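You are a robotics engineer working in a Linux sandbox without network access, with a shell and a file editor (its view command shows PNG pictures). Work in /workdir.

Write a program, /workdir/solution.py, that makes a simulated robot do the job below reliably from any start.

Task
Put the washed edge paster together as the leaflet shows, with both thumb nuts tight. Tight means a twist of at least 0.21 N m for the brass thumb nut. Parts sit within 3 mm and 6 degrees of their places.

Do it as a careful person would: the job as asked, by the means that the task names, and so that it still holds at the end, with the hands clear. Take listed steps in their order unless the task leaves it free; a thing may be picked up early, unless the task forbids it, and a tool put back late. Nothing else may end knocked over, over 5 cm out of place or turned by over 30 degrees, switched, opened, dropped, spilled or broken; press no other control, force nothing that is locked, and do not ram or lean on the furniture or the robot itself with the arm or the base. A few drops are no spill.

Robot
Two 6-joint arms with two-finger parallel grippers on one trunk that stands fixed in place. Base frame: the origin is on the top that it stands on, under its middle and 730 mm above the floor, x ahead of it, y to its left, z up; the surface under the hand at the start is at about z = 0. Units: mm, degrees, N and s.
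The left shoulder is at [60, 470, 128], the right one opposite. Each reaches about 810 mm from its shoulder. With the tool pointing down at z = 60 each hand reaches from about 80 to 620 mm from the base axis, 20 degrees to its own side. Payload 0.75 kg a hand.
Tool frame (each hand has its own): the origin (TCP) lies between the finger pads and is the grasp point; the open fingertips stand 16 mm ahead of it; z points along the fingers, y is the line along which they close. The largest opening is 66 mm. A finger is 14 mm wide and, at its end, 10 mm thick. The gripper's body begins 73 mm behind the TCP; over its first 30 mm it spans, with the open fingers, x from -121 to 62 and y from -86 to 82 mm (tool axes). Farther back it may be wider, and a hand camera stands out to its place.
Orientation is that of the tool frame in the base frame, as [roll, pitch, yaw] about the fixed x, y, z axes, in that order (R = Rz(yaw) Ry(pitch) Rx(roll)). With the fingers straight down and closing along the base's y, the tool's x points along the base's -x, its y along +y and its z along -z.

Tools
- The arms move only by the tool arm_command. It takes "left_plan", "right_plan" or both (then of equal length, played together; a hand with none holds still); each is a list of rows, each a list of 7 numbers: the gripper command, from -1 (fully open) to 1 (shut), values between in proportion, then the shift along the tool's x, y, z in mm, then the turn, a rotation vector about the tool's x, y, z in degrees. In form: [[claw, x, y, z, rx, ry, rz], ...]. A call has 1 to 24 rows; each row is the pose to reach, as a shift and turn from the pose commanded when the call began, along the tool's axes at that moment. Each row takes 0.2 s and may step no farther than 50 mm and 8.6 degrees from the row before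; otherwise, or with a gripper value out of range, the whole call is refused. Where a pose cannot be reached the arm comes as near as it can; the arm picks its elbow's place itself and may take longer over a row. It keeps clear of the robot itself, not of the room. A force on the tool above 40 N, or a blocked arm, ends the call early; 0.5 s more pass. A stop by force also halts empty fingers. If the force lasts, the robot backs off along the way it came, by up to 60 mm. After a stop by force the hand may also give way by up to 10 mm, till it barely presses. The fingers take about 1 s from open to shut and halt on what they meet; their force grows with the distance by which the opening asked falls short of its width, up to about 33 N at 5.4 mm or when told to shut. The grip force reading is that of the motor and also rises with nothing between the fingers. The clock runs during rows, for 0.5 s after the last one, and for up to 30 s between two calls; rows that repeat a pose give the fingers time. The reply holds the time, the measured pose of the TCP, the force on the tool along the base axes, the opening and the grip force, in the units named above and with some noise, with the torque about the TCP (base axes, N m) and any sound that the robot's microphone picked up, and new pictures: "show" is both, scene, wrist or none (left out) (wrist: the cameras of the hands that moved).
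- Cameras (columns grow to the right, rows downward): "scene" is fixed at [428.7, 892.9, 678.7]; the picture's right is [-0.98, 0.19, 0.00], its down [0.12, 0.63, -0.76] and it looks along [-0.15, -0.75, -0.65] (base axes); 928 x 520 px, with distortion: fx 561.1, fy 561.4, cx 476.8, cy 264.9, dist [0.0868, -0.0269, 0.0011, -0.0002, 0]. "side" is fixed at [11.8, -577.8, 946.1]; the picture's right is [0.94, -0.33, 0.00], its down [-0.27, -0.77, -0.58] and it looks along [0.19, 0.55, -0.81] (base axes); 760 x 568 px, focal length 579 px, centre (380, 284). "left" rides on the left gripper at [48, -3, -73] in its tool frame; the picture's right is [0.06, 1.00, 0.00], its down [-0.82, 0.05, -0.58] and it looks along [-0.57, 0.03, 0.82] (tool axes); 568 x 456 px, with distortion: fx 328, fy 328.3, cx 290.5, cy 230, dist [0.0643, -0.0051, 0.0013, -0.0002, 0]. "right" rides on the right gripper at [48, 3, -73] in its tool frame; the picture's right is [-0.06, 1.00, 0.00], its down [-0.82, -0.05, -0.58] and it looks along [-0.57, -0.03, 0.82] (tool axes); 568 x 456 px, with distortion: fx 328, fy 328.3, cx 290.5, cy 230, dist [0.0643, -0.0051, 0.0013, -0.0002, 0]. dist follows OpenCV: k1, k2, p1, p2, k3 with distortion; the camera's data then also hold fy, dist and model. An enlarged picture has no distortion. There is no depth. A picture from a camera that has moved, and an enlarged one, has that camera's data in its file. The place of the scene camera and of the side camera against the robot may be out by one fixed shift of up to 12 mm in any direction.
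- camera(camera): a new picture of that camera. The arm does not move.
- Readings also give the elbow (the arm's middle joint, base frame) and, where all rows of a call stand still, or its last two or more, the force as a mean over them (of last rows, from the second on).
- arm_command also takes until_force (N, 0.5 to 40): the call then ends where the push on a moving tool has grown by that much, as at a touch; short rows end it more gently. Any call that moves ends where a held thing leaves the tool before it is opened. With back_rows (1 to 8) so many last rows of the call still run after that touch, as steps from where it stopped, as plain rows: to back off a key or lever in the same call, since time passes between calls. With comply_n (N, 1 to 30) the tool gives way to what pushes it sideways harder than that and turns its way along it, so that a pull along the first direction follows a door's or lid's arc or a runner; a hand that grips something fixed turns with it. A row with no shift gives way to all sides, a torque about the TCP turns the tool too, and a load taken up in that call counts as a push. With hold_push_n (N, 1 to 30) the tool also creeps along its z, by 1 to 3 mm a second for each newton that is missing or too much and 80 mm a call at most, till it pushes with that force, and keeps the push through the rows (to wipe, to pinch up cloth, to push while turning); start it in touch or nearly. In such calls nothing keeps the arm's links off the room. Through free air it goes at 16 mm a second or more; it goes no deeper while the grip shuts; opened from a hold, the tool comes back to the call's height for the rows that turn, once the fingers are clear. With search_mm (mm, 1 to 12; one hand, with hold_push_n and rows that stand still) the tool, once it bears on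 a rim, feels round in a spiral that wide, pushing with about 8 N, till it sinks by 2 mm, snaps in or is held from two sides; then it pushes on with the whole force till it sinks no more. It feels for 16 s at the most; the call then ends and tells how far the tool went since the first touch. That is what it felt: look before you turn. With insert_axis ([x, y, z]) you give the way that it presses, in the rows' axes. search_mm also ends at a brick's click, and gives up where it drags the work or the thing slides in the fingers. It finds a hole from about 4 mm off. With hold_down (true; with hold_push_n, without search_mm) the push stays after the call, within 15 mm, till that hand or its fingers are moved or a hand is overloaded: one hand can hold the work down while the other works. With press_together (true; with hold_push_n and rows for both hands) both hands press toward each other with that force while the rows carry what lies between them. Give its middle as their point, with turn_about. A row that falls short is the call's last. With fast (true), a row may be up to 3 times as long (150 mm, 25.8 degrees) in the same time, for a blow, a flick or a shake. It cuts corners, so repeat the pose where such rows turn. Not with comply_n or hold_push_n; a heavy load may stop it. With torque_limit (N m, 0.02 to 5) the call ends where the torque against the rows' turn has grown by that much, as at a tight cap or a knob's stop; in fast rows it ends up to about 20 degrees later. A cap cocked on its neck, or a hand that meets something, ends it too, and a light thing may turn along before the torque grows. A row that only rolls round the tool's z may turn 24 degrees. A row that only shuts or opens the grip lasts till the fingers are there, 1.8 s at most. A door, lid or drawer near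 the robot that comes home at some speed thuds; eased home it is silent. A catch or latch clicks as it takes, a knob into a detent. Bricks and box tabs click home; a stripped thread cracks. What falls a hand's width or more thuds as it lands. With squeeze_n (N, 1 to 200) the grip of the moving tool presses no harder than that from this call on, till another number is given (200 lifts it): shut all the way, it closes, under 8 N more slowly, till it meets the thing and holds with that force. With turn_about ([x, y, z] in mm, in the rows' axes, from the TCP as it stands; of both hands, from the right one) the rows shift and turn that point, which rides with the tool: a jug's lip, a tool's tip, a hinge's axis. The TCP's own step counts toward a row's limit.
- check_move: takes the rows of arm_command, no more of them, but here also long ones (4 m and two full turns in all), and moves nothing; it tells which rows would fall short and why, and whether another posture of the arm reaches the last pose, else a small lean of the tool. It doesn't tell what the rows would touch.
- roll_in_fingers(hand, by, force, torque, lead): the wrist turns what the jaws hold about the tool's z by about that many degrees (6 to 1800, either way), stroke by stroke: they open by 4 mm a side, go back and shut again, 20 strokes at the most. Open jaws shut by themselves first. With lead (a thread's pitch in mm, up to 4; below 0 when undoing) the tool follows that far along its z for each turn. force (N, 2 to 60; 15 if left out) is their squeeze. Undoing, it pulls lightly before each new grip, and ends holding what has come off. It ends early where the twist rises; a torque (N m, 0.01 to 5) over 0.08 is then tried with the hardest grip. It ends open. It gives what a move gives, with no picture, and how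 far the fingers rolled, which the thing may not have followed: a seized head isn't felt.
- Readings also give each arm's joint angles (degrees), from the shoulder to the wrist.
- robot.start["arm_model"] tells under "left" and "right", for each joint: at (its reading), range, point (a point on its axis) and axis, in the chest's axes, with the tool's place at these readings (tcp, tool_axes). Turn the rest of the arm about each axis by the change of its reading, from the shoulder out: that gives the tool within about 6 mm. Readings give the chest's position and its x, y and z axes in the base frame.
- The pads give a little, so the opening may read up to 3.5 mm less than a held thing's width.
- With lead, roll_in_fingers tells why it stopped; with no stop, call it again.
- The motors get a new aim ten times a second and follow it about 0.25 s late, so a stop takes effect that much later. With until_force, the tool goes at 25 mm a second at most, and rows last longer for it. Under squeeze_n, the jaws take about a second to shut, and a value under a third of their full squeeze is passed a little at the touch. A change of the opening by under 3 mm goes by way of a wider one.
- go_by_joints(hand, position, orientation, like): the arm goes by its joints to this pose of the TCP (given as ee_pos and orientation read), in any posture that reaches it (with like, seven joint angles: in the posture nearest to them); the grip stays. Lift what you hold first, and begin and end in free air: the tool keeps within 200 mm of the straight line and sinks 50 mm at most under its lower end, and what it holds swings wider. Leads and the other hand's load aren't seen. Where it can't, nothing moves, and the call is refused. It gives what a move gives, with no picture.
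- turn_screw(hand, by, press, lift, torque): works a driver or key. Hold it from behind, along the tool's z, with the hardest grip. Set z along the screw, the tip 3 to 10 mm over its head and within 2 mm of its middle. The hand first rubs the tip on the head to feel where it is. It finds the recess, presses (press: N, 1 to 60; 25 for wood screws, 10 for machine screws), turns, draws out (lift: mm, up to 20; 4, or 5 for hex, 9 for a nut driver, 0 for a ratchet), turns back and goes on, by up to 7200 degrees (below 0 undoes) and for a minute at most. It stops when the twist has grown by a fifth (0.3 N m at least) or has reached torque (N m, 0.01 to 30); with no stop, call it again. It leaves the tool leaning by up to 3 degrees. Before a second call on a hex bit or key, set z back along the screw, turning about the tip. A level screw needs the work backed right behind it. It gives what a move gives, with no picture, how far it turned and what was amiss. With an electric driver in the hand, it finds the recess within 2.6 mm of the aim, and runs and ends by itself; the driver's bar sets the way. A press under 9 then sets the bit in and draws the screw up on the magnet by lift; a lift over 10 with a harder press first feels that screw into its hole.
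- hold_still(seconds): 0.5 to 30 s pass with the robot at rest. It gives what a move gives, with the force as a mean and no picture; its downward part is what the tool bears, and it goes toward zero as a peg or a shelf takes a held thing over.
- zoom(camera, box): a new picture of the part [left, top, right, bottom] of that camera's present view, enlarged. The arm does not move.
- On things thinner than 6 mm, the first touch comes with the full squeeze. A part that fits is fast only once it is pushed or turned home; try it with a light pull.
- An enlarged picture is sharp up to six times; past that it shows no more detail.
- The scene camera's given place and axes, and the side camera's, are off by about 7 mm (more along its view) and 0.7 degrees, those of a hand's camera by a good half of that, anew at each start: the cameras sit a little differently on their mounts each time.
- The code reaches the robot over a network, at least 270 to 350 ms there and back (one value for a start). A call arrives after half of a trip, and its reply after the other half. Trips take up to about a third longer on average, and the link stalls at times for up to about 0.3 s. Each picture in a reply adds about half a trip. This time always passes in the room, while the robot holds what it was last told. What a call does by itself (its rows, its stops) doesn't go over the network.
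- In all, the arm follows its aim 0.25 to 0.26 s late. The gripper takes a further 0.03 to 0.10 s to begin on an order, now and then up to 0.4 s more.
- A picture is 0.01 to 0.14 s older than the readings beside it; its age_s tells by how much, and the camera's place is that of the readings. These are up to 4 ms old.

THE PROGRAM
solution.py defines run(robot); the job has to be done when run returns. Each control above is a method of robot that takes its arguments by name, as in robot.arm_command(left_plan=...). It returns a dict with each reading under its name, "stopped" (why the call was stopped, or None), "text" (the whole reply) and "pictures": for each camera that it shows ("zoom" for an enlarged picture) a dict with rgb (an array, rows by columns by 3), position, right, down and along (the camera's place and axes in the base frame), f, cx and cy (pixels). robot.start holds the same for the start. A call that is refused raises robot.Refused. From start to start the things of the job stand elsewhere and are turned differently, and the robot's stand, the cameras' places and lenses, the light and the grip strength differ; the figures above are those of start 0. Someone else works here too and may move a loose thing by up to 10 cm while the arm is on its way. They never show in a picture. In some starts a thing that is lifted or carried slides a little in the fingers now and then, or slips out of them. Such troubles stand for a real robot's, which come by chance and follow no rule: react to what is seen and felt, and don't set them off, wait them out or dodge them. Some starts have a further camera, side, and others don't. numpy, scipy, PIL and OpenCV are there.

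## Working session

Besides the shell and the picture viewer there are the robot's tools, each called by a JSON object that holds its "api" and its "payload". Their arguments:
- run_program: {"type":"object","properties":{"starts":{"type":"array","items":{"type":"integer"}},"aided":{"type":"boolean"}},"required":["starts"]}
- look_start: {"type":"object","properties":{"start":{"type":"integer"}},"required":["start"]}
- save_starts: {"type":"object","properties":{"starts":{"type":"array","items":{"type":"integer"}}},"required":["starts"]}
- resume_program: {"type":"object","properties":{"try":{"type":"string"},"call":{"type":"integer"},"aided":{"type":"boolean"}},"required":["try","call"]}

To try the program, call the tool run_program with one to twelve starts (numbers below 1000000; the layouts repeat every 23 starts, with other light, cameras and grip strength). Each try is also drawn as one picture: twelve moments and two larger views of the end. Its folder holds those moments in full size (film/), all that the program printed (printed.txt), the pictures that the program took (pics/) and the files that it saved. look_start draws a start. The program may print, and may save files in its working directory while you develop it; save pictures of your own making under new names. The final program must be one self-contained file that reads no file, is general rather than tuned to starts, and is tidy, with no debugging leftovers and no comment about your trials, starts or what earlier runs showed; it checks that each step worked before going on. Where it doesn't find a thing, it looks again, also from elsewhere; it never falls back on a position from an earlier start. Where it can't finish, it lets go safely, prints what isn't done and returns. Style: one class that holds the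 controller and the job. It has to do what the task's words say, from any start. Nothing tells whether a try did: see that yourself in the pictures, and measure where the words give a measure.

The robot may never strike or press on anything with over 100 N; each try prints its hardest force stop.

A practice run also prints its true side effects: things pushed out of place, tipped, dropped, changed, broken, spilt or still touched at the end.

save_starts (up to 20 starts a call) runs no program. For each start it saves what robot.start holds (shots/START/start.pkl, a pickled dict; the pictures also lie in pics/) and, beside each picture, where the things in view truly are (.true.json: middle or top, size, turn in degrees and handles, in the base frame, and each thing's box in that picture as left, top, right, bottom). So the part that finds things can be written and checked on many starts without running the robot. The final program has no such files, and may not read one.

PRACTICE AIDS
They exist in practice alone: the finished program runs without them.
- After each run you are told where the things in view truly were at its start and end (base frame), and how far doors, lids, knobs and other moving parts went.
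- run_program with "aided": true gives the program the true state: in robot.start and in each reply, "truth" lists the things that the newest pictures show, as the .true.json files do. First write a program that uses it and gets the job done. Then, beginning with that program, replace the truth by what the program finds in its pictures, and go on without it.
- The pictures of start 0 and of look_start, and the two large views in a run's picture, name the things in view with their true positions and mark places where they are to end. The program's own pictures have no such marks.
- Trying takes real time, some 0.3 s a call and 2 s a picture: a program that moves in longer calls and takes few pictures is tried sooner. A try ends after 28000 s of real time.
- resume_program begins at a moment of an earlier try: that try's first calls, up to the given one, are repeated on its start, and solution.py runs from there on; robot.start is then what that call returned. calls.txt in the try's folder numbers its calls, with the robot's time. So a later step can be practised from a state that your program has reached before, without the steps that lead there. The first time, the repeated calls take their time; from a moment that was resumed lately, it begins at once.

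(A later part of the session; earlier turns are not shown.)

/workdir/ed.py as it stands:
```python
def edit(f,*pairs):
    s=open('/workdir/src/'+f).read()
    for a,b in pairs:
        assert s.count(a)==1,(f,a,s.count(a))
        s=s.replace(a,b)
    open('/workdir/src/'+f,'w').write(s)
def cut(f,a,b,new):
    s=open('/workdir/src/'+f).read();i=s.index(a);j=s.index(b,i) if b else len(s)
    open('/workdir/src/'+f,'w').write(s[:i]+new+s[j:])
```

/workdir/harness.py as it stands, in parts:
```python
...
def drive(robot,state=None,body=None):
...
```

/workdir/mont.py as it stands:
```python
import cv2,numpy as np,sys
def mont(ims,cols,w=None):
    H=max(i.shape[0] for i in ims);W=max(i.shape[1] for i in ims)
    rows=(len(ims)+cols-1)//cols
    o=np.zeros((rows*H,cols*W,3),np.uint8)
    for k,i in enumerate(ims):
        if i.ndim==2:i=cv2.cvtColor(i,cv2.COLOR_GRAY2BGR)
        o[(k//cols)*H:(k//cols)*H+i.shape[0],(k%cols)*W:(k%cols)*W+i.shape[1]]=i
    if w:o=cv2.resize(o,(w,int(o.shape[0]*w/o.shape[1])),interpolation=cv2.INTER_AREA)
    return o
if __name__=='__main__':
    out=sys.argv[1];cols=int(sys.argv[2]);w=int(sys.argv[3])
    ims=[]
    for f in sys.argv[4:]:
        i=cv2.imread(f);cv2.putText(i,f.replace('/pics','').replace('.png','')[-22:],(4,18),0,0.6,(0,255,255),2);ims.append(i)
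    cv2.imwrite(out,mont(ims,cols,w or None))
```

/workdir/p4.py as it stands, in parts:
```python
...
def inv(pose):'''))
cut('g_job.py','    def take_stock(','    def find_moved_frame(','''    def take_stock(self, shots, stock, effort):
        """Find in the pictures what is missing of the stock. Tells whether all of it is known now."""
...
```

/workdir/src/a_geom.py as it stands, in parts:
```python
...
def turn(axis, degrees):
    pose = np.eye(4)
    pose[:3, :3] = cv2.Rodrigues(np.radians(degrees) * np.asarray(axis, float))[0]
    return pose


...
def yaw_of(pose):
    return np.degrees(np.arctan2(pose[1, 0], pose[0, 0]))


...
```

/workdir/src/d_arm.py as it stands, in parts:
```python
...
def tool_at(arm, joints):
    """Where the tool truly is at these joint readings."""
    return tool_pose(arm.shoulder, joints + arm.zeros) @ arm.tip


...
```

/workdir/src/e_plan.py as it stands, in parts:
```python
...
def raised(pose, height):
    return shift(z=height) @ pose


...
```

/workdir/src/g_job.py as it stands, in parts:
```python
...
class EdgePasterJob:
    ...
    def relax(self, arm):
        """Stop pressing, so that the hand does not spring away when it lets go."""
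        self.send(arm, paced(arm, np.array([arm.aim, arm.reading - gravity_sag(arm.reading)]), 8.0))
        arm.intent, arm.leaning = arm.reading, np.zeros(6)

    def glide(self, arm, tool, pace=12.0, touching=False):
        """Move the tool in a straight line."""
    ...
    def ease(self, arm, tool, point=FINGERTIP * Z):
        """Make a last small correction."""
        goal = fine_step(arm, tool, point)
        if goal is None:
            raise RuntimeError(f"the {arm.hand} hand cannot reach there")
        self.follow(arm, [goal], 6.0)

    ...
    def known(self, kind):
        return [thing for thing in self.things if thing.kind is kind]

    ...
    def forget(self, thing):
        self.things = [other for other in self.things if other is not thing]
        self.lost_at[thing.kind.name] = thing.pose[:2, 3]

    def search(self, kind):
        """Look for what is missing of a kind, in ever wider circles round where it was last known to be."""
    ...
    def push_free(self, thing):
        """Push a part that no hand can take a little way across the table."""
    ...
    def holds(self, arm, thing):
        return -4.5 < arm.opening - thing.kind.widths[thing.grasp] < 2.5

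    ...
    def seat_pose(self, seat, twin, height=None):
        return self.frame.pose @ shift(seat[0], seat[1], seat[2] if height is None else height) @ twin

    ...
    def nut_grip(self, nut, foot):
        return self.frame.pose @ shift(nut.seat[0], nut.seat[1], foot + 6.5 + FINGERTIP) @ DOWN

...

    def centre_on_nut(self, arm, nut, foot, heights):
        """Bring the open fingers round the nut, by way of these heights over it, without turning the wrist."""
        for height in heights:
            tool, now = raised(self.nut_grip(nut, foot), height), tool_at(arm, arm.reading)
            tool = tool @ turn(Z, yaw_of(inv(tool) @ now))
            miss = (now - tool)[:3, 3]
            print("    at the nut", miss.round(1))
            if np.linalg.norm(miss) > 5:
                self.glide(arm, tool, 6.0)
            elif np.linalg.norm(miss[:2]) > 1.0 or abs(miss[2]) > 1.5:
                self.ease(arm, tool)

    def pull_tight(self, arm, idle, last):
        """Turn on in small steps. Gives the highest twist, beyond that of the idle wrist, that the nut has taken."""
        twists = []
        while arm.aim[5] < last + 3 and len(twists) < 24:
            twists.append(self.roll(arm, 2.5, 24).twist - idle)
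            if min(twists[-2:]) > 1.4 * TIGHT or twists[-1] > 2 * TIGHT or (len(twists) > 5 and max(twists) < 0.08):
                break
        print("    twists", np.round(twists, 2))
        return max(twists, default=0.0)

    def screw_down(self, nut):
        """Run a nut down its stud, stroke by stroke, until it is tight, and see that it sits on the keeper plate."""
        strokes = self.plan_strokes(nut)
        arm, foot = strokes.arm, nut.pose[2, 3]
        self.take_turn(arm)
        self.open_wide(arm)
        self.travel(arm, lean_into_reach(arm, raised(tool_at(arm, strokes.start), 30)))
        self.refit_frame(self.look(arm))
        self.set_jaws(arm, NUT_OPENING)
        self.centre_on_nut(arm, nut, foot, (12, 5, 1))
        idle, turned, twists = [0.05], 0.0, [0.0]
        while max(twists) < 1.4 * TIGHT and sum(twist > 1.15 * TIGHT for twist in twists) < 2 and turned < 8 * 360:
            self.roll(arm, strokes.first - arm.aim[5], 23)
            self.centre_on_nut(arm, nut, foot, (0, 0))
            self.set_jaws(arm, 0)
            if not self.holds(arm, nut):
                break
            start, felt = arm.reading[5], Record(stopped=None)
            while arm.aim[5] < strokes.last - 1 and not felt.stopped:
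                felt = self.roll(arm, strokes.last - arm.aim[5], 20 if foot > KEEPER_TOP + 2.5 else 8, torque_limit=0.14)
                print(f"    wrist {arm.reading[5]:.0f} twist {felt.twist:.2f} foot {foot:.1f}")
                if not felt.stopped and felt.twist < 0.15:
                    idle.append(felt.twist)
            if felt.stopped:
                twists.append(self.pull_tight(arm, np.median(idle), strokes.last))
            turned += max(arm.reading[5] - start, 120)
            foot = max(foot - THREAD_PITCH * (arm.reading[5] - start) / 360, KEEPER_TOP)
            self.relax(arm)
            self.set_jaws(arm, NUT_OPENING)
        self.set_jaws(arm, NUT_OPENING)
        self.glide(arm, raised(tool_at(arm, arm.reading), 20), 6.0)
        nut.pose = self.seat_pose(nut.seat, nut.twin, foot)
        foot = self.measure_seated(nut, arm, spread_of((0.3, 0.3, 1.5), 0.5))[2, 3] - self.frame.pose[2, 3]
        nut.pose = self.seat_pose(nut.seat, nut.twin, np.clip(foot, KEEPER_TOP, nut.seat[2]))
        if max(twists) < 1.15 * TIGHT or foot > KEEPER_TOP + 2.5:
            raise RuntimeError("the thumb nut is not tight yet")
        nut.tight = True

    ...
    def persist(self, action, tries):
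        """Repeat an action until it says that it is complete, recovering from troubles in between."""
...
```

```bash
cd /workdir && export OMP_NUM_THREADS=1 OPENBLAS_NUM_THREADS=1 && python3 - <<'E'
from ed import *
cut('g_job.py','    def centre_on_nut(','    def pull_tight(','''    def centre_on_nut(self, arm, nut, foot, heights=()):
        """Bring the open fingers round the nut, by way of these heights over it, without turning the wrist."""
        for tries, height in enumerate([*heights, 0, 0, 0, 0, 0, 0], -len(heights)):
            tool, now = raised(self.nut_grip(nut, foot), height), tool_at(arm, arm.reading)
            tool = tool @ turn(Z, yaw_of(inv(tool) @ now))
            miss, slack = (now - tool)[:3, 3], 1 + 0.3 * max(tries, 0)
            print("    at the nut", miss.round(1))
            if np.linalg.norm(miss) > 5:
                self.glide(arm, tool, 6.0)
            elif np.linalg.norm(miss[:2]) > slack or abs(miss[2]) > slack + 0.5:
                self.ease(arm, tool)
            elif not height:
                return
        raise RuntimeError(f"the {arm.hand} hand does not get round the thumb nut")

''')
edit('g_job.py',('''        self.centre_on_nut(arm, nut, foot, (12, 5, 1))
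''','''        self.centre_on_nut(arm, nut, foot, (12, 5))
'''),
('''            self.centre_on_nut(arm, nut, foot, (0, 0))
''','''            self.centre_on_nut(arm, nut, foot)
'''),
('''            if felt.stopped:
                twists.append''','''            if felt.stopped and self.holds(arm, nut):
                twists.append'''),
('''KEEPER_TOP)
            self.relax(arm)
''','''KEEPER_TOP)
            nut.pose = self.seat_pose(nut.seat, nut.twin, foot)
            self.relax(arm)
'''),
('''20), 6.0)
        nut.pose = self.seat_pose(nut.seat, nut.twin, foot)
''','''20), 6.0)
'''))
E
grep -n "calibration\|errors\|Trouble\|The \|seated\|hand, cost" runs/041_start104/log.txt | sed 's/\[[0-9]*\]//g' | cut -c1-150 | head -90
```

```text
3:left calibration: 0.72 [-14.1  11.7 -11.    1.    1.7  -0.6]
4:left calibration: 0.71 [-7.1 -0.3 -2.8  1.3  1.  -1.5]
5:left calibration: 0.71 [ 1.4  0.3 -0.3 -0.1  0.   0.1]
6:left calibration: 0.71 [ 0.2 -1.2  0.6 -0.2 -0.2  0.1]
7:left calibration: 0.69 [ 0.  -0.3  0.2 -0.   0.1  0.1]
8:left calibration: 0.69 [ 0.2  0.3  0.1  0.  -0.1  0. ]
9:left errors 1.9 [ 207.57 -175.07] 2.9402377124589387
11:right calibration: 0.67 [-16.2 -17.5 -21.3  -3.7   0.3  -1.6]
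12:right calibration: 0.83 [-3.5 10.   2.   0.9 -0.7  0.3]
13:right calibration: 0.75 [-0.4  4.2 -1.6  0.4 -0.   0.4]
14:right calibration: 0.17 [ 3.3  0.9  1.9 -0.1 -0.1  0.1]
15:right calibration: 0.73 [ 0.5 -0.7 -0.8  0.2 -0.1 -0. ]
16:right calibration: 0.75 [-0.8  0.1 -0.1  0.1 -0.1 -0.1]
17:right errors 2.6 [ 192.17 -175.77] 1.6229274195076124
38:trough: right hand, cost 0.3, to the frame
61:  seated trough: 1.00 of 219 [-0.3 -0.3  0.3  0.1 -0.1 -0. ]
64:brass bearing: right hand, cost 0.8, to the frame
66:Trouble: the brass bearing is not where it was.
69:brass bearing: right hand, cost 0.5, to the frame
92:  seated brass bearing: 0.71 of 359 [-0.4  0.2 -0.8  0.2 -0.1  0.4]
94:brass bearing: right hand, cost 4.0, to the frame
116:  seated brass bearing: 0.91 of 51 [ 0.5 -0.1 -0.7  0.3 -0.2  0.3]
119:steel roller: right hand, cost 2.1, to the frame
130:Trouble: the steel roller has slid too far in the fingers.
137:steel roller: right hand, cost 0.8, to the frame
162:  seated steel roller: 0.88 of 400 [0.4 0.  1.1 0.  0.4 0.1]
165:blue bearing: left hand, cost 3.3, to the frame
190:  seated blue bearing: 0.81 of 304 [ 0.1  0.1 -0.6 -0.8  0.1 -0.3]
192:blue bearing: left hand, cost 2.4, to the table
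204:blue bearing: right hand, cost 1.8, to the frame
227:  seated blue bearing: 0.80 of 400 [-0.2 -0.3  0.6 -0.3  0.1  0.1]
235:rubber roller: right hand, cost 5.0, to the frame
237:Trouble: the rubber roller is not where it was.
240:rubber roller: right hand, cost 2.6, to the frame
261:  seated rubber roller: 0.90 of 350 [ 2.1 -0.1 -3.  -1.   1.3  0.2]
263:  seated rubber roller: 0.76 of 400 [ 1.3 -0.2  0.5 -0.2 -0.4 -0. ]
265:  seated rubber roller: 0.76 of 400 [ 0.9 -0.6 -0.2  0.3  0.   0. ]
268:keeper plate: right hand, cost 1.2, to the frame
291:  seated keeper plate: 0.99 of 323 [-0.3  0.3 -0.5  0.4 -0.   0.2]
293:keeper plate: right hand, cost 3.3, to the frame
318:  seated keeper plate: 0.96 of 245 [-0.  -0.5  0.   0.3 -0.3 -0.1]
321:thumb nut: right hand, cost 0.3, to the frame
343:  seated thumb nut: 0.70 of 311 [ 0.4 -0.9 -0.4 -1.5  0.1 -0.9]
376:  seated thumb nut: 0.75 of 318 [ 0.3  0.3 -0.2 -0.   0.2  0. ]
378:thumb nut: right hand, cost 0.4, to the frame
399:  seated thumb nut: 0.98 of 216 [ -0.2  -5.4  -3.2 -13.3   0.9  -1.3]
401:  seated thumb nut: 0.92 of 332 [-0.6 -2.2 -1.9 -0.3  0.7 -0.4]
403:  seated thumb nut: 0.87 of 332 [-1.8 -0.3 -1.7  0.2 -0.8 -0.2]
404:The thumb nut does not sit right.
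432:  seated thumb nut: 0.69 of 318 [-0.  -1.3 -0.9 -1.5  0.5  0.3]
465:  seated thumb nut: 0.68 of 318 [ 0.2  0.2 -0.5  0.1  0.3 -0. ]
468:feed table: left hand, cost 1.5, to the table
475:Trouble: the left hand was held up: stopped in row 18 (left hand): the held thing left the tool; the commanded pose is now the measured one.
478:feed table: right hand, cost 0.1, to the frame
500:  seated feed table: 0.85 of 400 [ 0.1  0.7  0.6  0.1 -0.1 -0. ]
503:wiper: left hand, cost 1.2, to the table
515:wiper: right hand, cost 0.9, to the frame
537:  seated wiper: 0.96 of 244 [ 0.9 -0.2  1.1  0.4 -0.3  0. ]
539:The edge paster is put together, and both thumb nuts are tight.
```

```bash
cd /workdir && sed -n '18,37p;63,69p;119,137p;228,240p' runs/041_start104/log.txt | sed 's/\[[0-9]*\]//g' | cut -c1-150; grep -n "Trouble\|hand, cost" runs/041_start93/log.txt | cut -c1-150
```

```text
  leaflet: 0.94@[623. -18.   1.]
  cradle: 0.53@[ 405. -224.   -0.] 0.15@[ 417. -236.    0.]
  feed table: 0.86@[651. 321.   1.] 0.57@[651. 321.   1.] 0.16@[670. 349.   0.]
  wiper: 0.80@[430.  98.   1.] 0.37@[427. 108.   0.] 0.16@[422. 115.   0.]
  steel roller: 0.43@[ 385. -230.   21.] 0.06@[ 346. -225.   24.] 0.00@[ 425. -244.   17.]
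  blue bearing: 0.66@[ 68. 276.   0.] 0.66@[ 68. 276.   0.] 0.62@[320. 192.   0.]
  blue bearing: 0.62@[320. 192.   0.]
  thumb nut: 0.89@[389. -15.  -0.] 0.73@[392. -15.  18.] 0.61@[395. -12.   6.]
  thumb nut: 0.61@[ 228. -368.    0.] 0.46@[ 229. -368.   17.] 0.41@[ 228. -376.    5.]
  brass bearing: 0.68@[70. 47.  1.] 0.59@[215. 175.   1.] 0.11@[66. 43. -0.]
  brass bearing: 0.59@[215. 175.   1.] 0.52@[215. 175.  24.] 0.42@[203. 176.  13.]
  trough: 0.83@[288. -23.   0.] 0.49@[281. -22.   0.] 0.27@[278. 620.  -0.]
  rubber roller: 0.25@[269. 636.  11.] 0.23@[ 134. -341.    5.] 0.13@[191.  78.   7.]
  keeper plate: 0.84@[477.  15.  -0.] 0.83@[187.  79.  -0.] 0.42@[468.  16.   0.]
  keeper plate: 0.83@[187.  79.  -0.] 0.26@[ 130. -337.    1.] 0.20@[ 526. -126.    1.]
  rubber roller: 0.30@[ 492. -173.   13.] 0.28@[497.  -5.  18.] 0.23@[ 134. -341.    5.]
  rubber roller: 0.43@[ 128. -333.   13.] 0.42@[478.  17.  13.] 0.41@[ 388. -230.   22.]
  rubber roller: 0.33@[506. -14.  18.] 0.23@[ 134. -341.    5.] 0.18@[ 497. -196.   18.]
  rubber roller: 0.43@[ 128. -333.   13.] 0.41@[ 388. -230.   22.] 0.29@[478.  23.  13.]
== call 111 t=254.9 trough
== call 139 t=322.4 brass bearing
brass bearing: right hand, cost 0.8, to the frame
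  brass bearing: 0.00 of 400 [0. 0. 0. 0. 0. 0.]
Trouble: the brass bearing is not where it was.
== call 148 t=342.0 brass bearing
  brass bearing: 0.66@[124. -34.  -1.] 0.58@[124. -34.  23.] 0.42@[123. -45.  16.]
brass bearing: right hand, cost 0.5, to the frame
steel roller: right hand, cost 2.1, to the frame
  steel roller: 0.66 of 400 [ -1.3 -18.4   4.1   0.7   0.3   5.5]
  cradle: 0.67 of 240 [ 0.2  0.2 -0.5 -0.2 -0.2 -0.5]
  at the part [ 0.1 -0.8 -0.4  0.2 -0.2 -0.2]
  closed to 35.5 on 36
    z 48.2 miss [-0.7 -0.1 -3.6 -0.3  0.4 -0. ]
  held steel roller: 0.68 of 400 [ 0.8 -0.6 -5.4 -0.4  1.9  0.2] 35.5
  vantage [1, 1, 21, 41]
  held steel roller: 0.60 of 400 [ 0.1 -0.  -0.  -0.1 -0.1 -0. ] 35.5
  frame: 0.72 of 292 [-0.1 -0.3  0.  -0.   0.  -0. ]
  room -2.6
Trouble: the steel roller has slid too far in the fingers.
  held steel roller: 0.61 of 400 [-1.1  0.5 -0.4  0.1  1.7  0.3] 35.3
    z 36.0 miss [-0.1 -0.8 -1.9 -0.2  0.3 -0. ]
    z 28.0 miss [-0.4 -1.5 -0.1 -0.1  0.2  0. ]
    z 23.0 miss [-0.4 -1.4 -1.9 -0.5  0.2 -0.1]
    z 18.5 miss [-0.1 -0.4  1.7 -0.2  0.1 -0. ]
== call 243 t=517.0 steel roller
steel roller: right hand, cost 0.8, to the frame
== call 413 t=756.6 blue bearing
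== call 413 t=756.6 rubber roller
  rubber roller: 0.37@[ 320. -213.   27.] 0.33@[ 313. -226.   51.] 0.30@[-15. -80.  80.]
  rubber roller: 0.27@[204.  57.  16.] 0.25@[486.  71.  16.] 0.03@[205.  61.   8.]
  rubber roller: 0.58@[ 126. -328.   10.] 0.31@[ 130. -337.    9.] 0.29@[ 480. -217.   17.]
== call 447 t=864.5 rubber roller
  rubber roller: 0.80@[160. -82.  19.] 0.65@[  83. -330.   15.] 0.30@[158. -88.  53.]
rubber roller: right hand, cost 5.0, to the frame
  rubber roller: 0.18 of 296 [ 1.3 -3.9  0.2 -0.3 -0.4 -2.1]
Trouble: the rubber roller is not where it was.
== call 469 t=914.6 rubber roller
  rubber roller: 0.81@[  86. -328.   18.] 0.28@[  25. -340.   20.] 0.19@[ 318. -204.    9.]
rubber roller: right hand, cost 2.6, to the frame
34:trough: left hand, cost 0.3, to the frame
70:brass bearing: left hand, cost 0.4, to the frame
96:brass bearing: left hand, cost 0.9, to the frame
98:Trouble: the brass bearing is not where it was.
101:brass bearing: left hand, cost 0.6, to the frame
125:steel roller: right hand, cost 0.8, to the frame
153:blue bearing: left hand, cost 0.3, to the frame
181:blue bearing: left hand, cost 2.2, to the frame
206:rubber roller: right hand, cost 0.4, to the frame
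232:keeper plate: right hand, cost 1.0, to the frame
255:keeper plate: right hand, cost 2.5, to the frame
283:thumb nut: right hand, cost 0.1, to the frame
342:thumb nut: right hand, cost 0.4, to the frame
402:feed table: left hand, cost 0.1, to the frame
468:wiper: left hand, cost 1.1, to the frame
```

```bash
cd /workdir && ls runs/041_start104 | head -20; grep truth runs/041_start104/replies.txt | python3 -c "
import sys,json
last={}
for l in sys.stdin:
    n,_,j=l.split(' ',2)
    for t in json.loads(j):
        if 'roller' in t['name'] or 'cradle' in t['name']:
            c=[round(v) for v in t['centre']]
            if t['name'] not in last or max(abs(a-b) for a,b in zip(last[t['name']],c))>6: print(n,t['name'],c,t.get('yaw'));last[t['name']]=c
"; grep -A30 "^402:" /dev/null; sed -n 402,467p runs/041_start93/log.txt | sed 's/\[[0-9]*\]//g' | cut -c1-130
```

```text
calls.txt
f
film
film.png
log.txt
pics
printed.txt
replies.txt
solution.py
1 steel paste roller [373, -230, 34] -93.0
1 grey rubber roller [133, -332, 15] -158.0
4 roller cradle [409, -222, 18] -93.0
228 steel paste roller [370, -230, 52] -93.0
230 steel paste roller [121, -122, 157] 2.0
233 steel paste roller [121, -123, 174] 2.0
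235 steel paste roller [189, -32, 49] 2.0
237 steel paste roller [188, -32, 34] 3.0
239 steel paste roller [188, -33, 21] 3.0
289 steel paste roller [187, -34, 37] 2.0
291 steel paste roller [121, -123, 152] 2.0
293 steel paste roller [203, -168, 155] 3.0
294 steel paste roller [203, -170, 75] 2.0
296 steel paste roller [204, -170, 68] 2.0
301 steel paste roller [205, -170, 59] 2.0
302 steel paste roller [206, -169, 52] 2.0
444 grey rubber roller [124, -332, 15] -157.0
445 grey rubber roller [89, -332, 15] -156.0
574 grey rubber roller [88, -332, 37] -157.0
576 grey rubber roller [113, -124, 146] -178.0
578 grey rubber roller [196, -169, 146] -177.0
579 grey rubber roller [195, -170, 111] -177.0
581 grey rubber roller [195, -169, 103] -178.0
582 grey rubber roller [195, -170, 93] -178.0
583 grey rubber roller [194, -169, 86] -178.0
feed table: left hand, cost 0.1, to the frame
  feed table: 0.83 of 400 [-0.  -0.4  0.7  0.   0.1 -0.4]
  at the part [-0.1  0.5 -0.2 -0.1  0.1  0. ]
  closed to 7.2 on 8
    z 22.3 miss [-1.7 -0.  -1.6  0.1  0.5 -0. ]
  held feed table: 0.81 of 400 [ 1.5  0.   0.1 -0.1  0.1 -0.3] 7.2
  vantage [21, 0, 6, 4, 0, 0, 0, 43]
  held feed table: 0.85 of 400 [-0.1  0.  -0.   0.1  0.2 -0.1] 7.2
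  frame: 0.97 of 220 [ 0.  -0.7  0.   0.   0.  -0.1]
  room 22.8
    z 132.0 miss [-2.   0.2  0.7  0.1  0.5 -0.4]
    z 39.0 miss [-2.1 -0.1  0.3 -0.1  0.3 -0.3]
  held feed table: 0.85 of 400 [ 0.  -0.  -0.1 -0.  -0.   0. ] 7.2
  frame: 0.76 of 221 [0.3 0.8 0.2 0.  0.  0. ]
  room 22.8
    z 31.2 miss [-1.7  0.4  0.8 -0.1  0.3 -0.2]
    lining up [-1.7  0.6  5.8] [-0.1  0.3 -0.2]
    lining up [-1.6  0.3  4.6] [-0.1  0.3 -0.2]
    lining up [-1.7  0.4  3.1] [ 0.1  0.4 -0.2]
    lining up [-1.  -0.4  1.9] [ 0.   0.3 -0.2]
    lining up [-0.6 -1.2  1.8] [-0.1  0.2 -0.2]
    dip 4.5 0.0 z 26.2 [-1.1 -1.5  0.6  0.   0.3 -0.3]
    dip 4 3.5 z 26.2 [-1.4 -1.8  0.3 -0.   0.4 -0.1]
    z 31.2 miss [-2.  -1.5  0.5 -0.3  0.3 -0.2]
    lining up [-2.  -1.4  5.5] [-0.3  0.3 -0.2]
    lining up [-1.1  0.6  3.3] [-0.1  0.3 -0.1]
    lining up [-0.9  0.8  3.5] [-0.1  0.2 -0.1]
    lining up [-0.2 -0.7  3.5] [-0.4  0.  -0.1]
    lining up [-0.2 -0.6  3.5] [-0.4  0.  -0.1]
    dip 4.5 0.0 z 26.2 [-0.   0.8 -1.5  0.2  0.4 -0.1]
    dip 4 3.5 z 26.2 [ 0.5  0.1 -2.2  0.1  0.6 -0. ]
    dip 6.5 0.0 z 26.2 [ 0.6  0.  -2.5  0.1  0.6 -0. ]
    z 31.2 miss [-1.6  0.5  0.3  0.1  0.3 -0.2]
    lining up [-1.6  0.6  5.3] [ 0.1  0.3 -0.2]
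    lining up [-1.6  0.8  3.9] [-0.   0.1 -0.2]
    lining up [-1.4  0.7  4.1] [-0.  -0.  -0.2]
    lining up [-1.4  0.5  4.2] [-0.1 -0.  -0.2]
    lining up [-1.2  0.4  4.2] [-0.1 -0.  -0.2]
    dip 4.5 0.0 z 26.2 [-1.3 -0.8  0.3  0.2  0.2 -0.1]
    dip 4 3.5 z 26.2 [-1.9 -0.9  0.1  0.3  0.3  0.3]
    z 39.2 miss [-2.6 -0.6 -0.1 -0.2  0.3 -0.5]
  held feed table: 0.84 of 400 [-0.  -0.  -0.1 -0.3  0.   0. ] 7.2
  frame: 0.80 of 222 [-0.1 -0.1  0.3 -0.   0.   0. ]
  room 22.7
    z 31.3 miss [-1.2  0.8  0.5 -0.   0.2 -0.2]
    lining up [-1.2  0.9  5.5] [-0.   0.2 -0.2]
    lining up [-1.2  0.9  3.7] [ 0.1  0.3 -0.2]
    lining up [-1.2  0.9  3.5] [ 0.2  0.3 -0.2]
    lining up [-1.2  0.9  3.3] [ 0.2  0.3 -0.2]
    lining up [-1.2  1.   3.1] [ 0.2  0.3 -0.2]
    dip 4.5 0.0 z 26.3 [-1.4 -0.2  0.6  0.4  0.5 -0.3]
    dip 4 3.5 z 26.3 [-1.9 -0.5  0.5  0.3  0.9 -0.3]
    z 31.3 miss [-3.  -0.9 -1.   0.   0.4 -0.3]
    lining up [-2.9 -1.1  4. ] [ 0.   0.4 -0.3]
    lining up [-2.2 -0.3  4.8] [-0.   0.4 -0.2]
    lining up [0.1 1.1 3.6] [ 0.1 -0.1  0.2]
    lining up [-1.3  0.5  3.8] [-0.   0.1 -0.3]
    lining up [-1.1 -0.3  3.7] [-0.3  0.1 -0.2]
    dip 4.5 0.0 z 26.3 [-0.4  0.7 -2.5  0.5  0.3  0.1]
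    dip 4 3.5 z 26.3 [ 0.  -0.  -3.1  0.2  0.5  0.2]
    z 13.8 miss [1.  0.7 0.7 0.1 0.2 0.3]
== call 653 t=1150.7 feed table
  frame: 0.77 of 313 [-0.2 -0.1  0.4  0.   0.1 -0.1]
  seated feed table: 0.85 of 400 [ 0.3 -0.4 -0.3  0.   0.1  0.1]
== call 656 t=1154.7 feed table
== call 656 t=1154.7 wiper
```

```bash
cd /workdir && cat src/f_find.py
```

```text
# ---------------------------------------------------------------- finding things

def place_shot(shot):
    """Work out, by what is known of the arm now, from where a picture was taken."""
    shot.tool = tool_at(shot.arm, shot.joints)
    shot.camera, shot.fingers = shot.tool @ shot.arm.mount, (finger_shape(shot.opening), shot.tool, 1.0)
    return shot


def find_mount(views, drawn):
    """How a camera truly sits on its hand, by where it sees the open fingertips."""
    fits, spread = [], spread_of((3.5, 3.5, 5), 0.3, drawn)
    for across, down, along in itertools.product((0, -6, 6), (0, -6, 6), (0, -9, 9)):
        guess = shift(*drawn[:3, :3] @ (across, down, along))
        fits.append(fit_shape([(view, drawn, []) for view in views], OPEN_TIPS, guess, spread))
        if fits[-1].support > 0.88:
            break
    best = max(fits, key=lambda fit: fit.support)
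    print(f"fingers: {best.support:.2f}", to_step(best.pose).round(1))
    return inv(best.pose) @ drawn if best.support > 0.5 else drawn


def edge_field(view, blur):
    """The direction of the edges near each pixel, as a doubled angle."""
    slope_x, slope_y = slopes_of(view)
    field = cv2.merge([(slope_x ** 2 - slope_y ** 2).sum(axis=2), 2 * (slope_x * slope_y).sum(axis=2)])
    field /= (slope_x ** 2 + slope_y ** 2).sum(axis=2, keepdims=True) + 0.025 ** 2
    return cv2.GaussianBlur(field, (0, 0), blur) * max(1.0, blur / 1.5)


def covered_pixels(shot, screens):
    mask = np.zeros(shot.view.size[::-1], np.uint8)
    for shape, pose, *_ in screens:
        mask |= outline_mask(shot.view, shape, inv(shot.camera) @ pose)
    return cv2.dilate(mask, np.ones((5, 5))) > 0


def like_coloured(screens, kind):
    """Of known things, only those pieces that might be taken for a thing of this kind."""
    colours = (GREYS if kind.colour in GREYS else (kind.colour,)) + ("paper", None)
    return [(Record(solids=[part for part in shape.solids if part.colour in colours]), pose) for shape, pose, _ in screens]


def make_clues(shot, kind, tolerance, screens, askew=False):
    """What a picture tells about where a thing of this kind may be. If askew, that may be in front of the screens."""
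    view = shot.view
    scale = view.focal[0] / shot.camera[2, 3]
    blur, width = max(1.5, tolerance * scale), min(np.sort(kind.shape.high - kind.shape.low)[1], 60)
    shown = free = ~covered_pixels(shot, [shot.fingers] + screens)
    tint = colour_mask(view, kind.colour)
    if askew:
        shown = ~covered_pixels(shot, [shot.fingers])
        over, free = ~free, shown & ~covered_pixels(shot, like_coloured(screens, kind))
        tint = tint * (1 - colour_mask(view, "green"))

    def square(millimetres):
        return np.ones((int(millimetres * scale) | 1,) * 2)

    if kind.colour in GREYS:
        blobs = (np.linalg.norm(edge_field(view, 1.0), axis=2) > 0.4) & (cv2.erode(tint * free, square(6)) > 0.3)
        if askew:
            blobs |= cv2.morphologyEx(np.uint8(tint * free * over > 0.5), cv2.MORPH_OPEN, square(7)) > 0
        blobs = cv2.erode(cv2.morphologyEx(np.uint8(blobs), cv2.MORPH_CLOSE, square(1.2 * width)), square(width / 2))
    else:
        blobs = cv2.morphologyEx(np.uint8((tint > 0.5) & free), cv2.MORPH_CLOSE, square(width))
        blobs = cv2.morphologyEx(blobs, cv2.MORPH_OPEN, square(7))
    return Record(view=view, back=inv(shot.camera), blur=blur, blobs=blobs, free=free,
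                  field=np.int16(100 * np.dstack([edge_field(view, blur), shown])),
                  tint=np.uint8(100 * cv2.GaussianBlur(tint, (0, 0), blur / 2)))


def blob_votes(clue, places):
    """How well the picture shows each place, and the same where it shows a blob there."""
    seen = carry(clue.back, places)
    pixels, distance = project(clue.view, seen).round().astype(int), np.linalg.norm(seen, axis=-1)
    inside = in_picture(clue.view, pixels) & (distance < 650)
    (columns, rows), votes = pixels[inside].T, np.zeros((2,) + inside.shape)
    votes[0, inside] = clue.free[rows, columns] * (400 / distance[inside]) ** 2
    votes[1, inside] = votes[0, inside] * clue.blobs[rows, columns]
    return votes


def seed_groups(clues, heights, spacing, most):
    """Groups of places at these heights where most pictures show a blob, each with the pictures that show it best."""
    grid = np.stack(np.meshgrid(np.arange(-40, 680, spacing), np.arange(-650, 650, spacing), [0.0]), -1)[:, :, 0]
    layers = []
    for height in heights:
        sights, votes, voters = sum(np.r_[both, both[1:] > 0] for both in (blob_votes(clue, grid + height * Z) for clue in clues))
        layers.append((votes > 0.5 * sights + 0.1) & (voters >= min(len(heights), 2)))
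    groups, count = label(layers, np.ones((3, 3, 3)))
    for number in range(1, count + 1):
        layer, row, column = np.nonzero(groups == number)
        places = grid[row, column] + np.outer(np.take(heights, layer), Z)
        worth = np.array([blob_votes(clue, places)[1].sum() for clue in clues])
        if len(places) > 3:
            yield places, [clues[k] for k in np.argsort(-worth)[:most] if worth[k] > 0]


def match_places(clue, kind, pose, offsets):
    """How well the picture shows the kind in this pose, shifted by each offset, and how much of it is in view."""
    edges = visible_edges(clue.view, kind.shape, clue.back @ pose, most=60, whole=True)
    if len(edges.index) < 10:
        return np.zeros((2, len(offsets)))
    seen = np.float32(carry(clue.back @ pose, edges.point)) + np.float32(offsets @ clue.back[:3, :3].T)[:, None]
    pixels = project(clue.view, seen)
    field = sample(clue.field, pixels) / np.float32(100)
    x, y = edges.normal.T
    own = edges.colour == kind.colour
    inner, beyond = (sample(clue.tint, pixels + k * clue.blur * edges.normal) / np.float32(100) for k in (-1.3, 1.3))
    score = np.minimum(field[..., 0] * (x * x - y * y) + field[..., 1] * 2 * x * y, 1.0) * (1 - 0.7 * own * (1 - inner))
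    if kind.colour not in GREYS:
        score = np.where(own & edges.outer, (score + inner) / 2 - beyond, score)
    shown = in_picture(clue.view, pixels) * field[..., 2]
    return np.array([(score * shown).mean(axis=1), shown.mean(axis=1)])


def pictures_for(kind):
    """How many pictures it takes to show all of a thing."""
    return max(3, int(kind.shape.radius / 28))


def alike(kind, pose, other):
    corners, there = kind.shape.corners, carry(other, kind.shape.corners)
    return any(np.linalg.norm(carry(pose @ twin, corners) - there, axis=1).max() < kind.shape.radius / 2
               for twin in kind.twins)


def distinct(proposals, kind, screens, count, gaps=(-8, np.inf)):
    """The best few of these proposals that are unlike each other, and whose gap to the other things is within gaps."""
    chosen, others = [], [screen[:2] for screen in screens]
    for proposal in sorted(proposals, key=lambda proposal: -proposal.score)[:300]:
        if len(chosen) == count or proposal.score < 0.17:
            break
        if not any(alike(kind, proposal.pose, other.pose) for other in chosen) and (
                gaps[0] < gap_to(others, kind.shape, proposal.pose) < gaps[1]):
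            chosen.append(proposal)
    return chosen


def best_place(clues, kind, pose, offsets):
    offsets = offsets[offsets[:, 2] + lowest_point(kind.shape, pose) > -3 - kind.shape.radius / 20]
    if not len(offsets):
        return Record(score=0.0, pose=pose)
    total, shown = sum(match_places(clue, kind, pose, offsets) for clue in clues)
    score = total / (shown + 0.3)
    return Record(score=score.max(), pose=shift(*offsets[np.argmax(score)]) @ pose)


def propose(shots, kind, rests, screens):
    """Rough poses, the likeliest first, in which a thing of this kind may lie on the table."""
    tolerance = max(2.0, kind.shape.radius / 22)
    clues, proposals = [make_clues(shot, kind, tolerance, screens) for shot in shots], []
    for rest in rests:
        mark = carry(rest, kind.mark)
        same = (np.abs(rest[2, :3] @ kind.twins[:, :3, :3] - rest[2, :3]).max(axis=1) < 0.01).sum()
        yaws = np.arange(*(kind.yaws or (0, 360 / same)), np.degrees(2 * tolerance / kind.shape.radius))
        for places, best_clues in seed_groups(clues, [mark[2]], 1.6 * tolerance, pictures_for(kind)):
            middle = places.mean(axis=0)
            found = [best_place(best_clues, kind, shift(*middle) @ turn(Z, yaw) @ shift(*-mark) @ rest, places - middle)
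                     for yaw in yaws]
            for rank, proposal in enumerate(distinct(found, kind, screens, 3)):
                proposals.append(Record(score=proposal.score * 0.8 ** rank, pose=proposal.pose))
    return sorted(proposals, key=lambda proposal: -proposal.score)


def innermost(places, count):
    return places[np.argsort(np.linalg.norm(places - places.mean(axis=0), axis=1))[:count]]


def propose_askew(shots, kind, screens):
    """Rough poses, the likeliest first, in which a thing of this kind may lie on other things or lean against them."""
    rng, tolerance, proposals = np.random.default_rng(0), max(2.5, kind.shape.radius / 16), []
    clues = [make_clues(shot, kind, tolerance, screens, True) for shot in shots]
    supports = [(shape, inv(pose)) for shape, pose, _ in screens if shape is not MAST and shape is not PEDESTAL]
    groups = [(rng.permutation(innermost(places, 1200))[:250], len(places), best_clues)
              for places, best_clues in seed_groups(clues, np.arange(8, 130, 5.0), 5.0, 4)]
    groups = [group for group in groups if any(
        depth_inside(shape, carry(back, group[0])).max() > -kind.shape.radius for shape, back in supports)]
    for places, _, best_clues in sorted(groups, key=lambda group: -group[1])[:3]:
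        found = [best_place(best_clues, kind, turn(rotation, 1.0) @ shift(*-kind.mark), places)
                 for rotation in Rotation.random(900, random_state=0).as_rotvec(degrees=True)]
        for degrees in (9, 5):
            seeds = distinct(found, kind, screens, 8, (-4 - degrees, 4 + degrees))
            found = seeds + [best_place(best_clues, kind, seed.pose @ turned_about(kind.mark, rng.normal(size=3), degrees),
                                        rng.normal(size=(60, 3)) * degrees / 2) for seed in seeds * 24]
        proposals += distinct(found, kind, screens, 3, (-8, 8))
    return sorted(proposals, key=lambda proposal: -proposal.score)


def resting_spread(kind, pose, millimetres, degrees, lift):
    """The spread of a thing that lies on the table. A roller may also rest on something, up to about lift higher."""
    level = inv(pose) @ shift(*carry(pose, kind.centre))
    if kind.round_about is X:
        level = level @ turn(Z, yaw_of(pose))
        return spread_of((millimetres, millimetres, lift), (0.1, lift / 2, degrees), level)
    return spread_of((millimetres, millimetres, 0.7), (0.4, 0.4, degrees), level)


def confirm(shots, kind, pose, screens, askew=False):
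    """Fit a proposal to the pictures that show it best."""
    views = [(shot.view, shot.camera, [shot.fingers] + screens) for shot in shots]
    worth = []
    for view, camera, blocking in views:
        back = inv(camera)
        edges = visible_edges(view, kind.shape, back @ pose, [(s, back @ p, m) for s, p, m in blocking[:1]], 2000)
        worth.append(edges.outer.sum() / np.linalg.norm(camera[:3, 3] - pose[:3, 3]) ** 2)
    size = max(2.5, kind.shape.radius / 30)
    degrees = np.degrees(1.3 * size / kind.shape.radius)
    spread = spread_of(size, 1.5 * degrees, shift(*kind.centre)) if askew else resting_spread(kind, pose, size, degrees, 8.0)
    fit = fit_shape([views[k] for k in np.argsort(worth)[::-1][:pictures_for(kind)]], kind.shape, pose, spread, most=250)
    marks = [fit.support, fit.outer_support] + [fit.rim_support] * 2 * (kind is KEEPER)
    fit.quality = np.mean(marks) * min(1.0, fit.count / 150) ** 0.5
    # An upright nut also fits on one that lies boss up, but not the other way round.
    fit.quality += 0.1 * (kind is NUT and fit.pose[2, 2] < -0.9)
    return fit


def centre_leaflet(shots, pose, screens):
    """The borders of the leaflet's panels look like its ends. Slide it along its length to where the paper is."""
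    along = np.arange(-600, 601, 5.0)
    foot = np.array([[(x, y, z) for x in along] for y, z in ((-94, 7), (-88, 18), (-80, 33))])
    paper, shown = np.zeros((2, len(along)))
    for shot in shots:
        seen = carry(inv(shot.camera) @ pose, foot)
        pixels = project(shot.view, seen)
        free = in_picture(shot.view, pixels) * (seen[..., 2] > 50) * (
            sample(np.uint8(covered_pixels(shot, [shot.fingers] + screens)), pixels) == 0)
        paper += (free * sample(colour_mask(shot.view, "paper"), pixels)).sum(axis=0)
        shown += free.sum(axis=0)
    length = np.ones(int(np.ptp(LEAFLET.shape.corners[:, 0]) / 5) + 1)
    cover = np.convolve((paper - 0.35 * shown) / (shown + 2), length, "same") - np.abs(along) / 1000
    return pose @ shift(along[np.argmax(cover)])


def unlikeliness(kind, pose, screens, mirages, askew):
    """What speaks against a thing in this pose: it is not upright, lies in another or in the table, is askew with
    nothing to rest on, or was sought there in vain."""
    centre, upright = carry(pose, kind.centre), kind.rests[0] @ kind.twins
    gap, foot = gap_to([screen[:2] for screen in screens], kind.shape, pose), lowest_point(kind.shape, pose)
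    toppled = (upright[:, 2, :3] @ pose[2, :3]).max() < 0.9
    missed = sum(other.kind is kind and np.linalg.norm(carry(other.pose, kind.centre) - centre) < 15 for other in mirages)
    return (toppled * (0.04 + max(centre[2] - foot - kind.centre[2], 0) / 150) + max(-min(gap, foot) - 4, 0) / 30
            + askew * (0.08 + max(gap - 4, 0) / 60) + 0.12 * missed)


def find_kind(shots, kind, screens, mirages, effort):
    """The best fit of a thing of this kind in the pictures, or None.

    With an effort of 0 a clear upright one will do; with 2, one that lies askew is looked for too."""
    fits, behind = [], [screen for screen in screens if screen[0] is not CRADLE.shape]

    def judge(poses, askew=False):
        for pose in poses:
            fits.append(confirm(shots, kind, pose, screens, askew))
            fits[-1].quality -= unlikeliness(kind, fits[-1].pose, screens, mirages, askew)
            fits[-1].askew = askew
        fits.sort(key=lambda fit: -fit.quality)

    for rests in (kind.rests[:1], kind.rests[1:]):
        if rests and (effort or not fits or fits[0].quality < max(kind.sure, 0.6)):
            judge(proposal.pose for proposal in propose(shots, kind, rests, behind)[:4 + len(rests)])
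    if effort > 1 and not (fits and fits[0].quality > 0.72):
        judge([proposal.pose for proposal in propose_askew(shots, kind, screens)[:5]], True)
        for fit in [fit for fit in fits if fit.askew][:2 * (kind.round_about is not X)]:
            judge([fit.pose @ turned_about(kind.shape.middle, axis, angle)
                   for axis in (X, Y, Z) for angle in (-90, 90, 180)], True)
    if fits and kind is LEAFLET:
        fits, pose = [], centre_leaflet(shots, fits[0].pose, screens)
        judge([pose])
    print(f"  {kind.name}:", *(f"{fit.quality:.2f}@{fit.pose[:3, 3].round()}" for fit in fits[:3]))
    return fits[0] if fits and fits[0].quality > kind.sure - 0.04 * fits[0].askew else None


def looks_hollow(shot, pose):
    """Whether the top of a trough that lies flat is darker inside than along its rim."""
    top = TROUGH.shape.high[2] * (pose[2, 2] > 0)
    free, light = np.uint8(~covered_pixels(shot, [shot.fingers])), []
    for inset in (1.5, 9.0):
        corners = rounded_outline(*TROUGH.shape.high[:2] - inset, 1.0, top)
        ring = np.linspace(corners, np.roll(corners, 1, axis=0), 12)
        pixels = project(shot.view, carry(inv(shot.camera) @ pose, ring))
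        light.append(np.where(in_picture(shot.view, pixels) & (sample(free, pixels) > 0),
                              sample(shot.view.tone, pixels)[..., 0], np.nan))
    print("  hollow", np.nanmean(light[0] - light[1]))
    return np.nanmean(light[0] - light[1]) > 0.06
```

```bash
cd /workdir && grep -n "== call\|Trouble\|brass bearing" runs/041_start122/log.txt | sed 's/\[[0-9]*\]//g' | cut -c1-140 | head -40; cat e4.py | head -40
```

```text
27:  brass bearing: 0.74@[104. 116.   1.] 0.71@[431. 110.  -0.] 0.70@[431. 110.  -0.]
28:  brass bearing: 0.71@[431. 110.  -0.] 0.70@[431. 110.  -0.] 0.14@[439. 125.  -0.]
33:== call 51 t=127.0 trough
55:== call 76 t=202.9 trough
58:== call 79 t=207.1 trough
59:== call 79 t=207.1 brass bearing
60:brass bearing: left hand, cost 0.5, to the frame
61:  brass bearing: 0.76 of 400 [-0.2 -0.1 -1.1  0.1 -0.1 -0.1]
66:  held brass bearing: 0.80 of 400 [-0.2  0.2 -0.3  0.3  0.5 -0. ] 25.5
68:  held brass bearing: 0.76 of 400 [ 0.1 -0.  -0.1  0.1  0.   0. ] 25.5
73:  held brass bearing: 0.64 of 400 [0.  0.  0.  0.1 0.3 0. ] 25.5
84:== call 110 t=262.4 brass bearing
86:  seated brass bearing: 0.77 of 373 [-0.7 -0.1 -1.3 -0.3 -0.1  0.3]
87:== call 113 t=266.5 brass bearing
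88:brass bearing: right hand, cost 0.9, to the frame
89:  brass bearing: 0.70 of 400 [ 0.8  0.4 -1.2 -0.   0.   0.3]
93:  held brass bearing: 0.65 of 400 [-0.7 -0.1  0.4 -0.1  0.3 -0. ] 25.5
96:Trouble: the right hand was held up: stopped in row 12 (right hand): the held thing left the tool; the commanded pose is now the measured
97:== call 128 t=298.3 brass bearing
98:  brass bearing: 0.75@[19. 57. -0.] 0.74@[18. 57.  0.] 0.71@[18. 57. 24.]
99:Trouble: no hand can get at the brass bearing.
100:== call 148 t=324.0 brass bearing
101:Trouble: no hand can get at the brass bearing.
102:== call 156 t=324.0 brass bearing
103:Trouble: no hand can get at the brass bearing.
104:== call 164 t=324.0 brass bearing
105:Trouble: no hand can get at the brass bearing.
106:== call 172 t=324.0 brass bearing
107:Trouble: no hand can get at the brass bearing.
108:Not done: brass bearing, steel roller, blue bearing, rubber roller, keeper plate, thumb nut, feed table, wiper
exec(open('/workdir/harness.py').read())
QUIET[0]=True
PLANS=[(0,[TROUGH,BRASS_BEARING,BLUE_BEARING]),(2,[STEEL_ROLLER,BLUE_BEARING]),(1,[BRASS_BEARING,BLUE_BEARING,KEEPER]),(4,[RUBBER_ROLLER,NUT,WIPER]),
       (5,[KEEPER,NUT,WIPER]),(5,[KEEPER,FEED_TABLE]),(6,[NUT,WIPER,NUT]),(3,[BLUE_BEARING,RUBBER_ROLLER,FEED_TABLE])]
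def body(job):
    for k in range(99):
        try: os.close(os.open(f'/workdir/lock/e4_{k}',os.O_CREAT|os.O_EXCL));break
        except FileExistsError: pass
    stage,kinds=PLANS[k%8];rng=np.random.default_rng(k)
    job.survey()
    for step in STEPS[:stage]: job.persist(functools.partial(job.advance,*step),12)
    for kind in kinds:
        _,seats,entry=[s for s in STEPS if s[0] is kind][0]
        things=[t for t in job.known(kind) if not t.seat]
        if not things: continue
        th,seat,move=job.plan_move(things,seats,entry)
        if move is None or not job.pick(th,move): continue
        arm=move.arm;job.rise(arm)
        at=carry(job.frame.pose,np.array([rng.uniform(-65,65),rng.uniform(-60,60),0]))
        tool=shift(*(at-tool_at(arm,arm.reading)[:3,3])*(1,1,0))@tool_at(arm,arm.reading)
        job.travel(arm,lean_into_reach(arm,tool))
        job.set_jaws(arm,66);job.drop_load(arm);job.robot.hold_still(seconds=1)
        first=job.robot.n+1;job.circle_frame(arm)
        save_state(job,'dropped');print('The case',repr(kind.name),first,job.robot.n)
def run(robot): drive(robot,body=body)
```

```bash
cd /workdir && cat > solution.py <<'E'
exec(open('/workdir/harness.py').read())
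def body(job):
    job.search(BRASS_BEARING)
    th=[t for t in job.known(BRASS_BEARING) if not t.seat][0]
    print('The part at',th.pose[:3,3])
    job.push_free(th);job.forget(th)
    job.search(BRASS_BEARING)
    th=[t for t in job.known(BRASS_BEARING) if not t.seat][0]
    print('The part now at',th.pose[:3,3])
    print('The end',job.persist(functools.partial(job.advance,*STEPS[1]),12))
def run(robot): drive(robot,state='/workdir/runs/041_start122/f/state128.pkl',body=body)
E
```

```text
(no output)
```

{"api": "resume_program", "payload": {"try": "041_start122", "call": 128, "aided": true}}

```text
start 122: the program ran to its end; ended at 657 s after 194 calls; force stops 0; side effects: none; picture: runs/044_start122/film.png
truly, at the start (base frame, mm): edge paster frame middle [273.0, 30.0, 59.0], turned -84.0 degrees; white paste trough middle [323.0, 211.0, 13.0], turned -137.0 degrees; brass bearing middle [106.0, 115.0, 12.0], turned -137.0 degrees; blue bearing middle [460.0, 171.0, 17.0], turned -15.0 degrees; keeper plate middle [98.0, -149.0, 6.0], turned 147.0 degrees; brass bearing middle [432.0, 106.0, 12.0], turned -116.0 degrees; blue bearing middle [236.0, 441.0, 17.0], turned 174.0 degrees; keeper plate middle [453.0, -172.0, 6.0], turned 122.0 degrees; steel paste roller middle [515.0, -338.0, 26.0], turned -29.0 degrees; grey rubber roller middle [188.0, -289.0, 15.0], turned 51.0 degrees; red paste wiper middle [289.0, 321.0, 38.0], turned 142.0 degrees; yellow feed table middle [469.0, 333.0, 39.0], turned -123.0 degrees; brass thumb nut middle [377.0, -154.0, 9.0], turned -80.0 degrees; brass thumb nut middle [139.0, -272.0, 9.0], turned -27.0 degrees; roller cradle middle [420.0, -310.0, 18.0], turned -90.0 degrees; leaflet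 middle [625.0, 33.0, 133.0], turned -90.0 degrees
truly, at the end (base frame, mm): edge paster frame middle [273.0, 30.0, 59.0], turned -84.0 degrees; white paste trough middle [284.0, 31.0, 31.0], turned 97.0 degrees; brass bearing middle [290.0, -46.0, 46.0], turned 96.0 degrees; blue bearing middle [460.0, 171.0, 17.0], turned -15.0 degrees; keeper plate middle [98.0, -149.0, 6.0], turned 147.0 degrees; brass bearing middle [273.0, 109.0, 46.0], turned -84.0 degrees; blue bearing middle [236.0, 441.0, 17.0], turned 174.0 degrees; keeper plate middle [453.0, -172.0, 6.0], turned 122.0 degrees; steel paste roller middle [515.0, -338.0, 26.0], turned -29.0 degrees; grey rubber roller middle [188.0, -289.0, 15.0], turned 51.0 degrees; red paste wiper middle [289.0, 321.0, 38.0], turned 142.0 degrees; yellow feed table middle [469.0, 333.0, 39.0], turned -123.0 degrees; brass thumb nut middle [377.0, -154.0, 9.0], turned -80.0 degrees; brass thumb nut middle [139.0, -272.0, 9.0], turned -27.0 degrees; letter a block middle [323.0, 586.0, 14.0], turned -90.0 degrees; letter e block middle [255.0, 586.0, 14.0], turned -96.0 degrees
The part at [ 94.79 206.12  12.63]
The part now at [ 69.7  158.25  12.85]
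The end True 
real 242 cpu 41 calls 322
```

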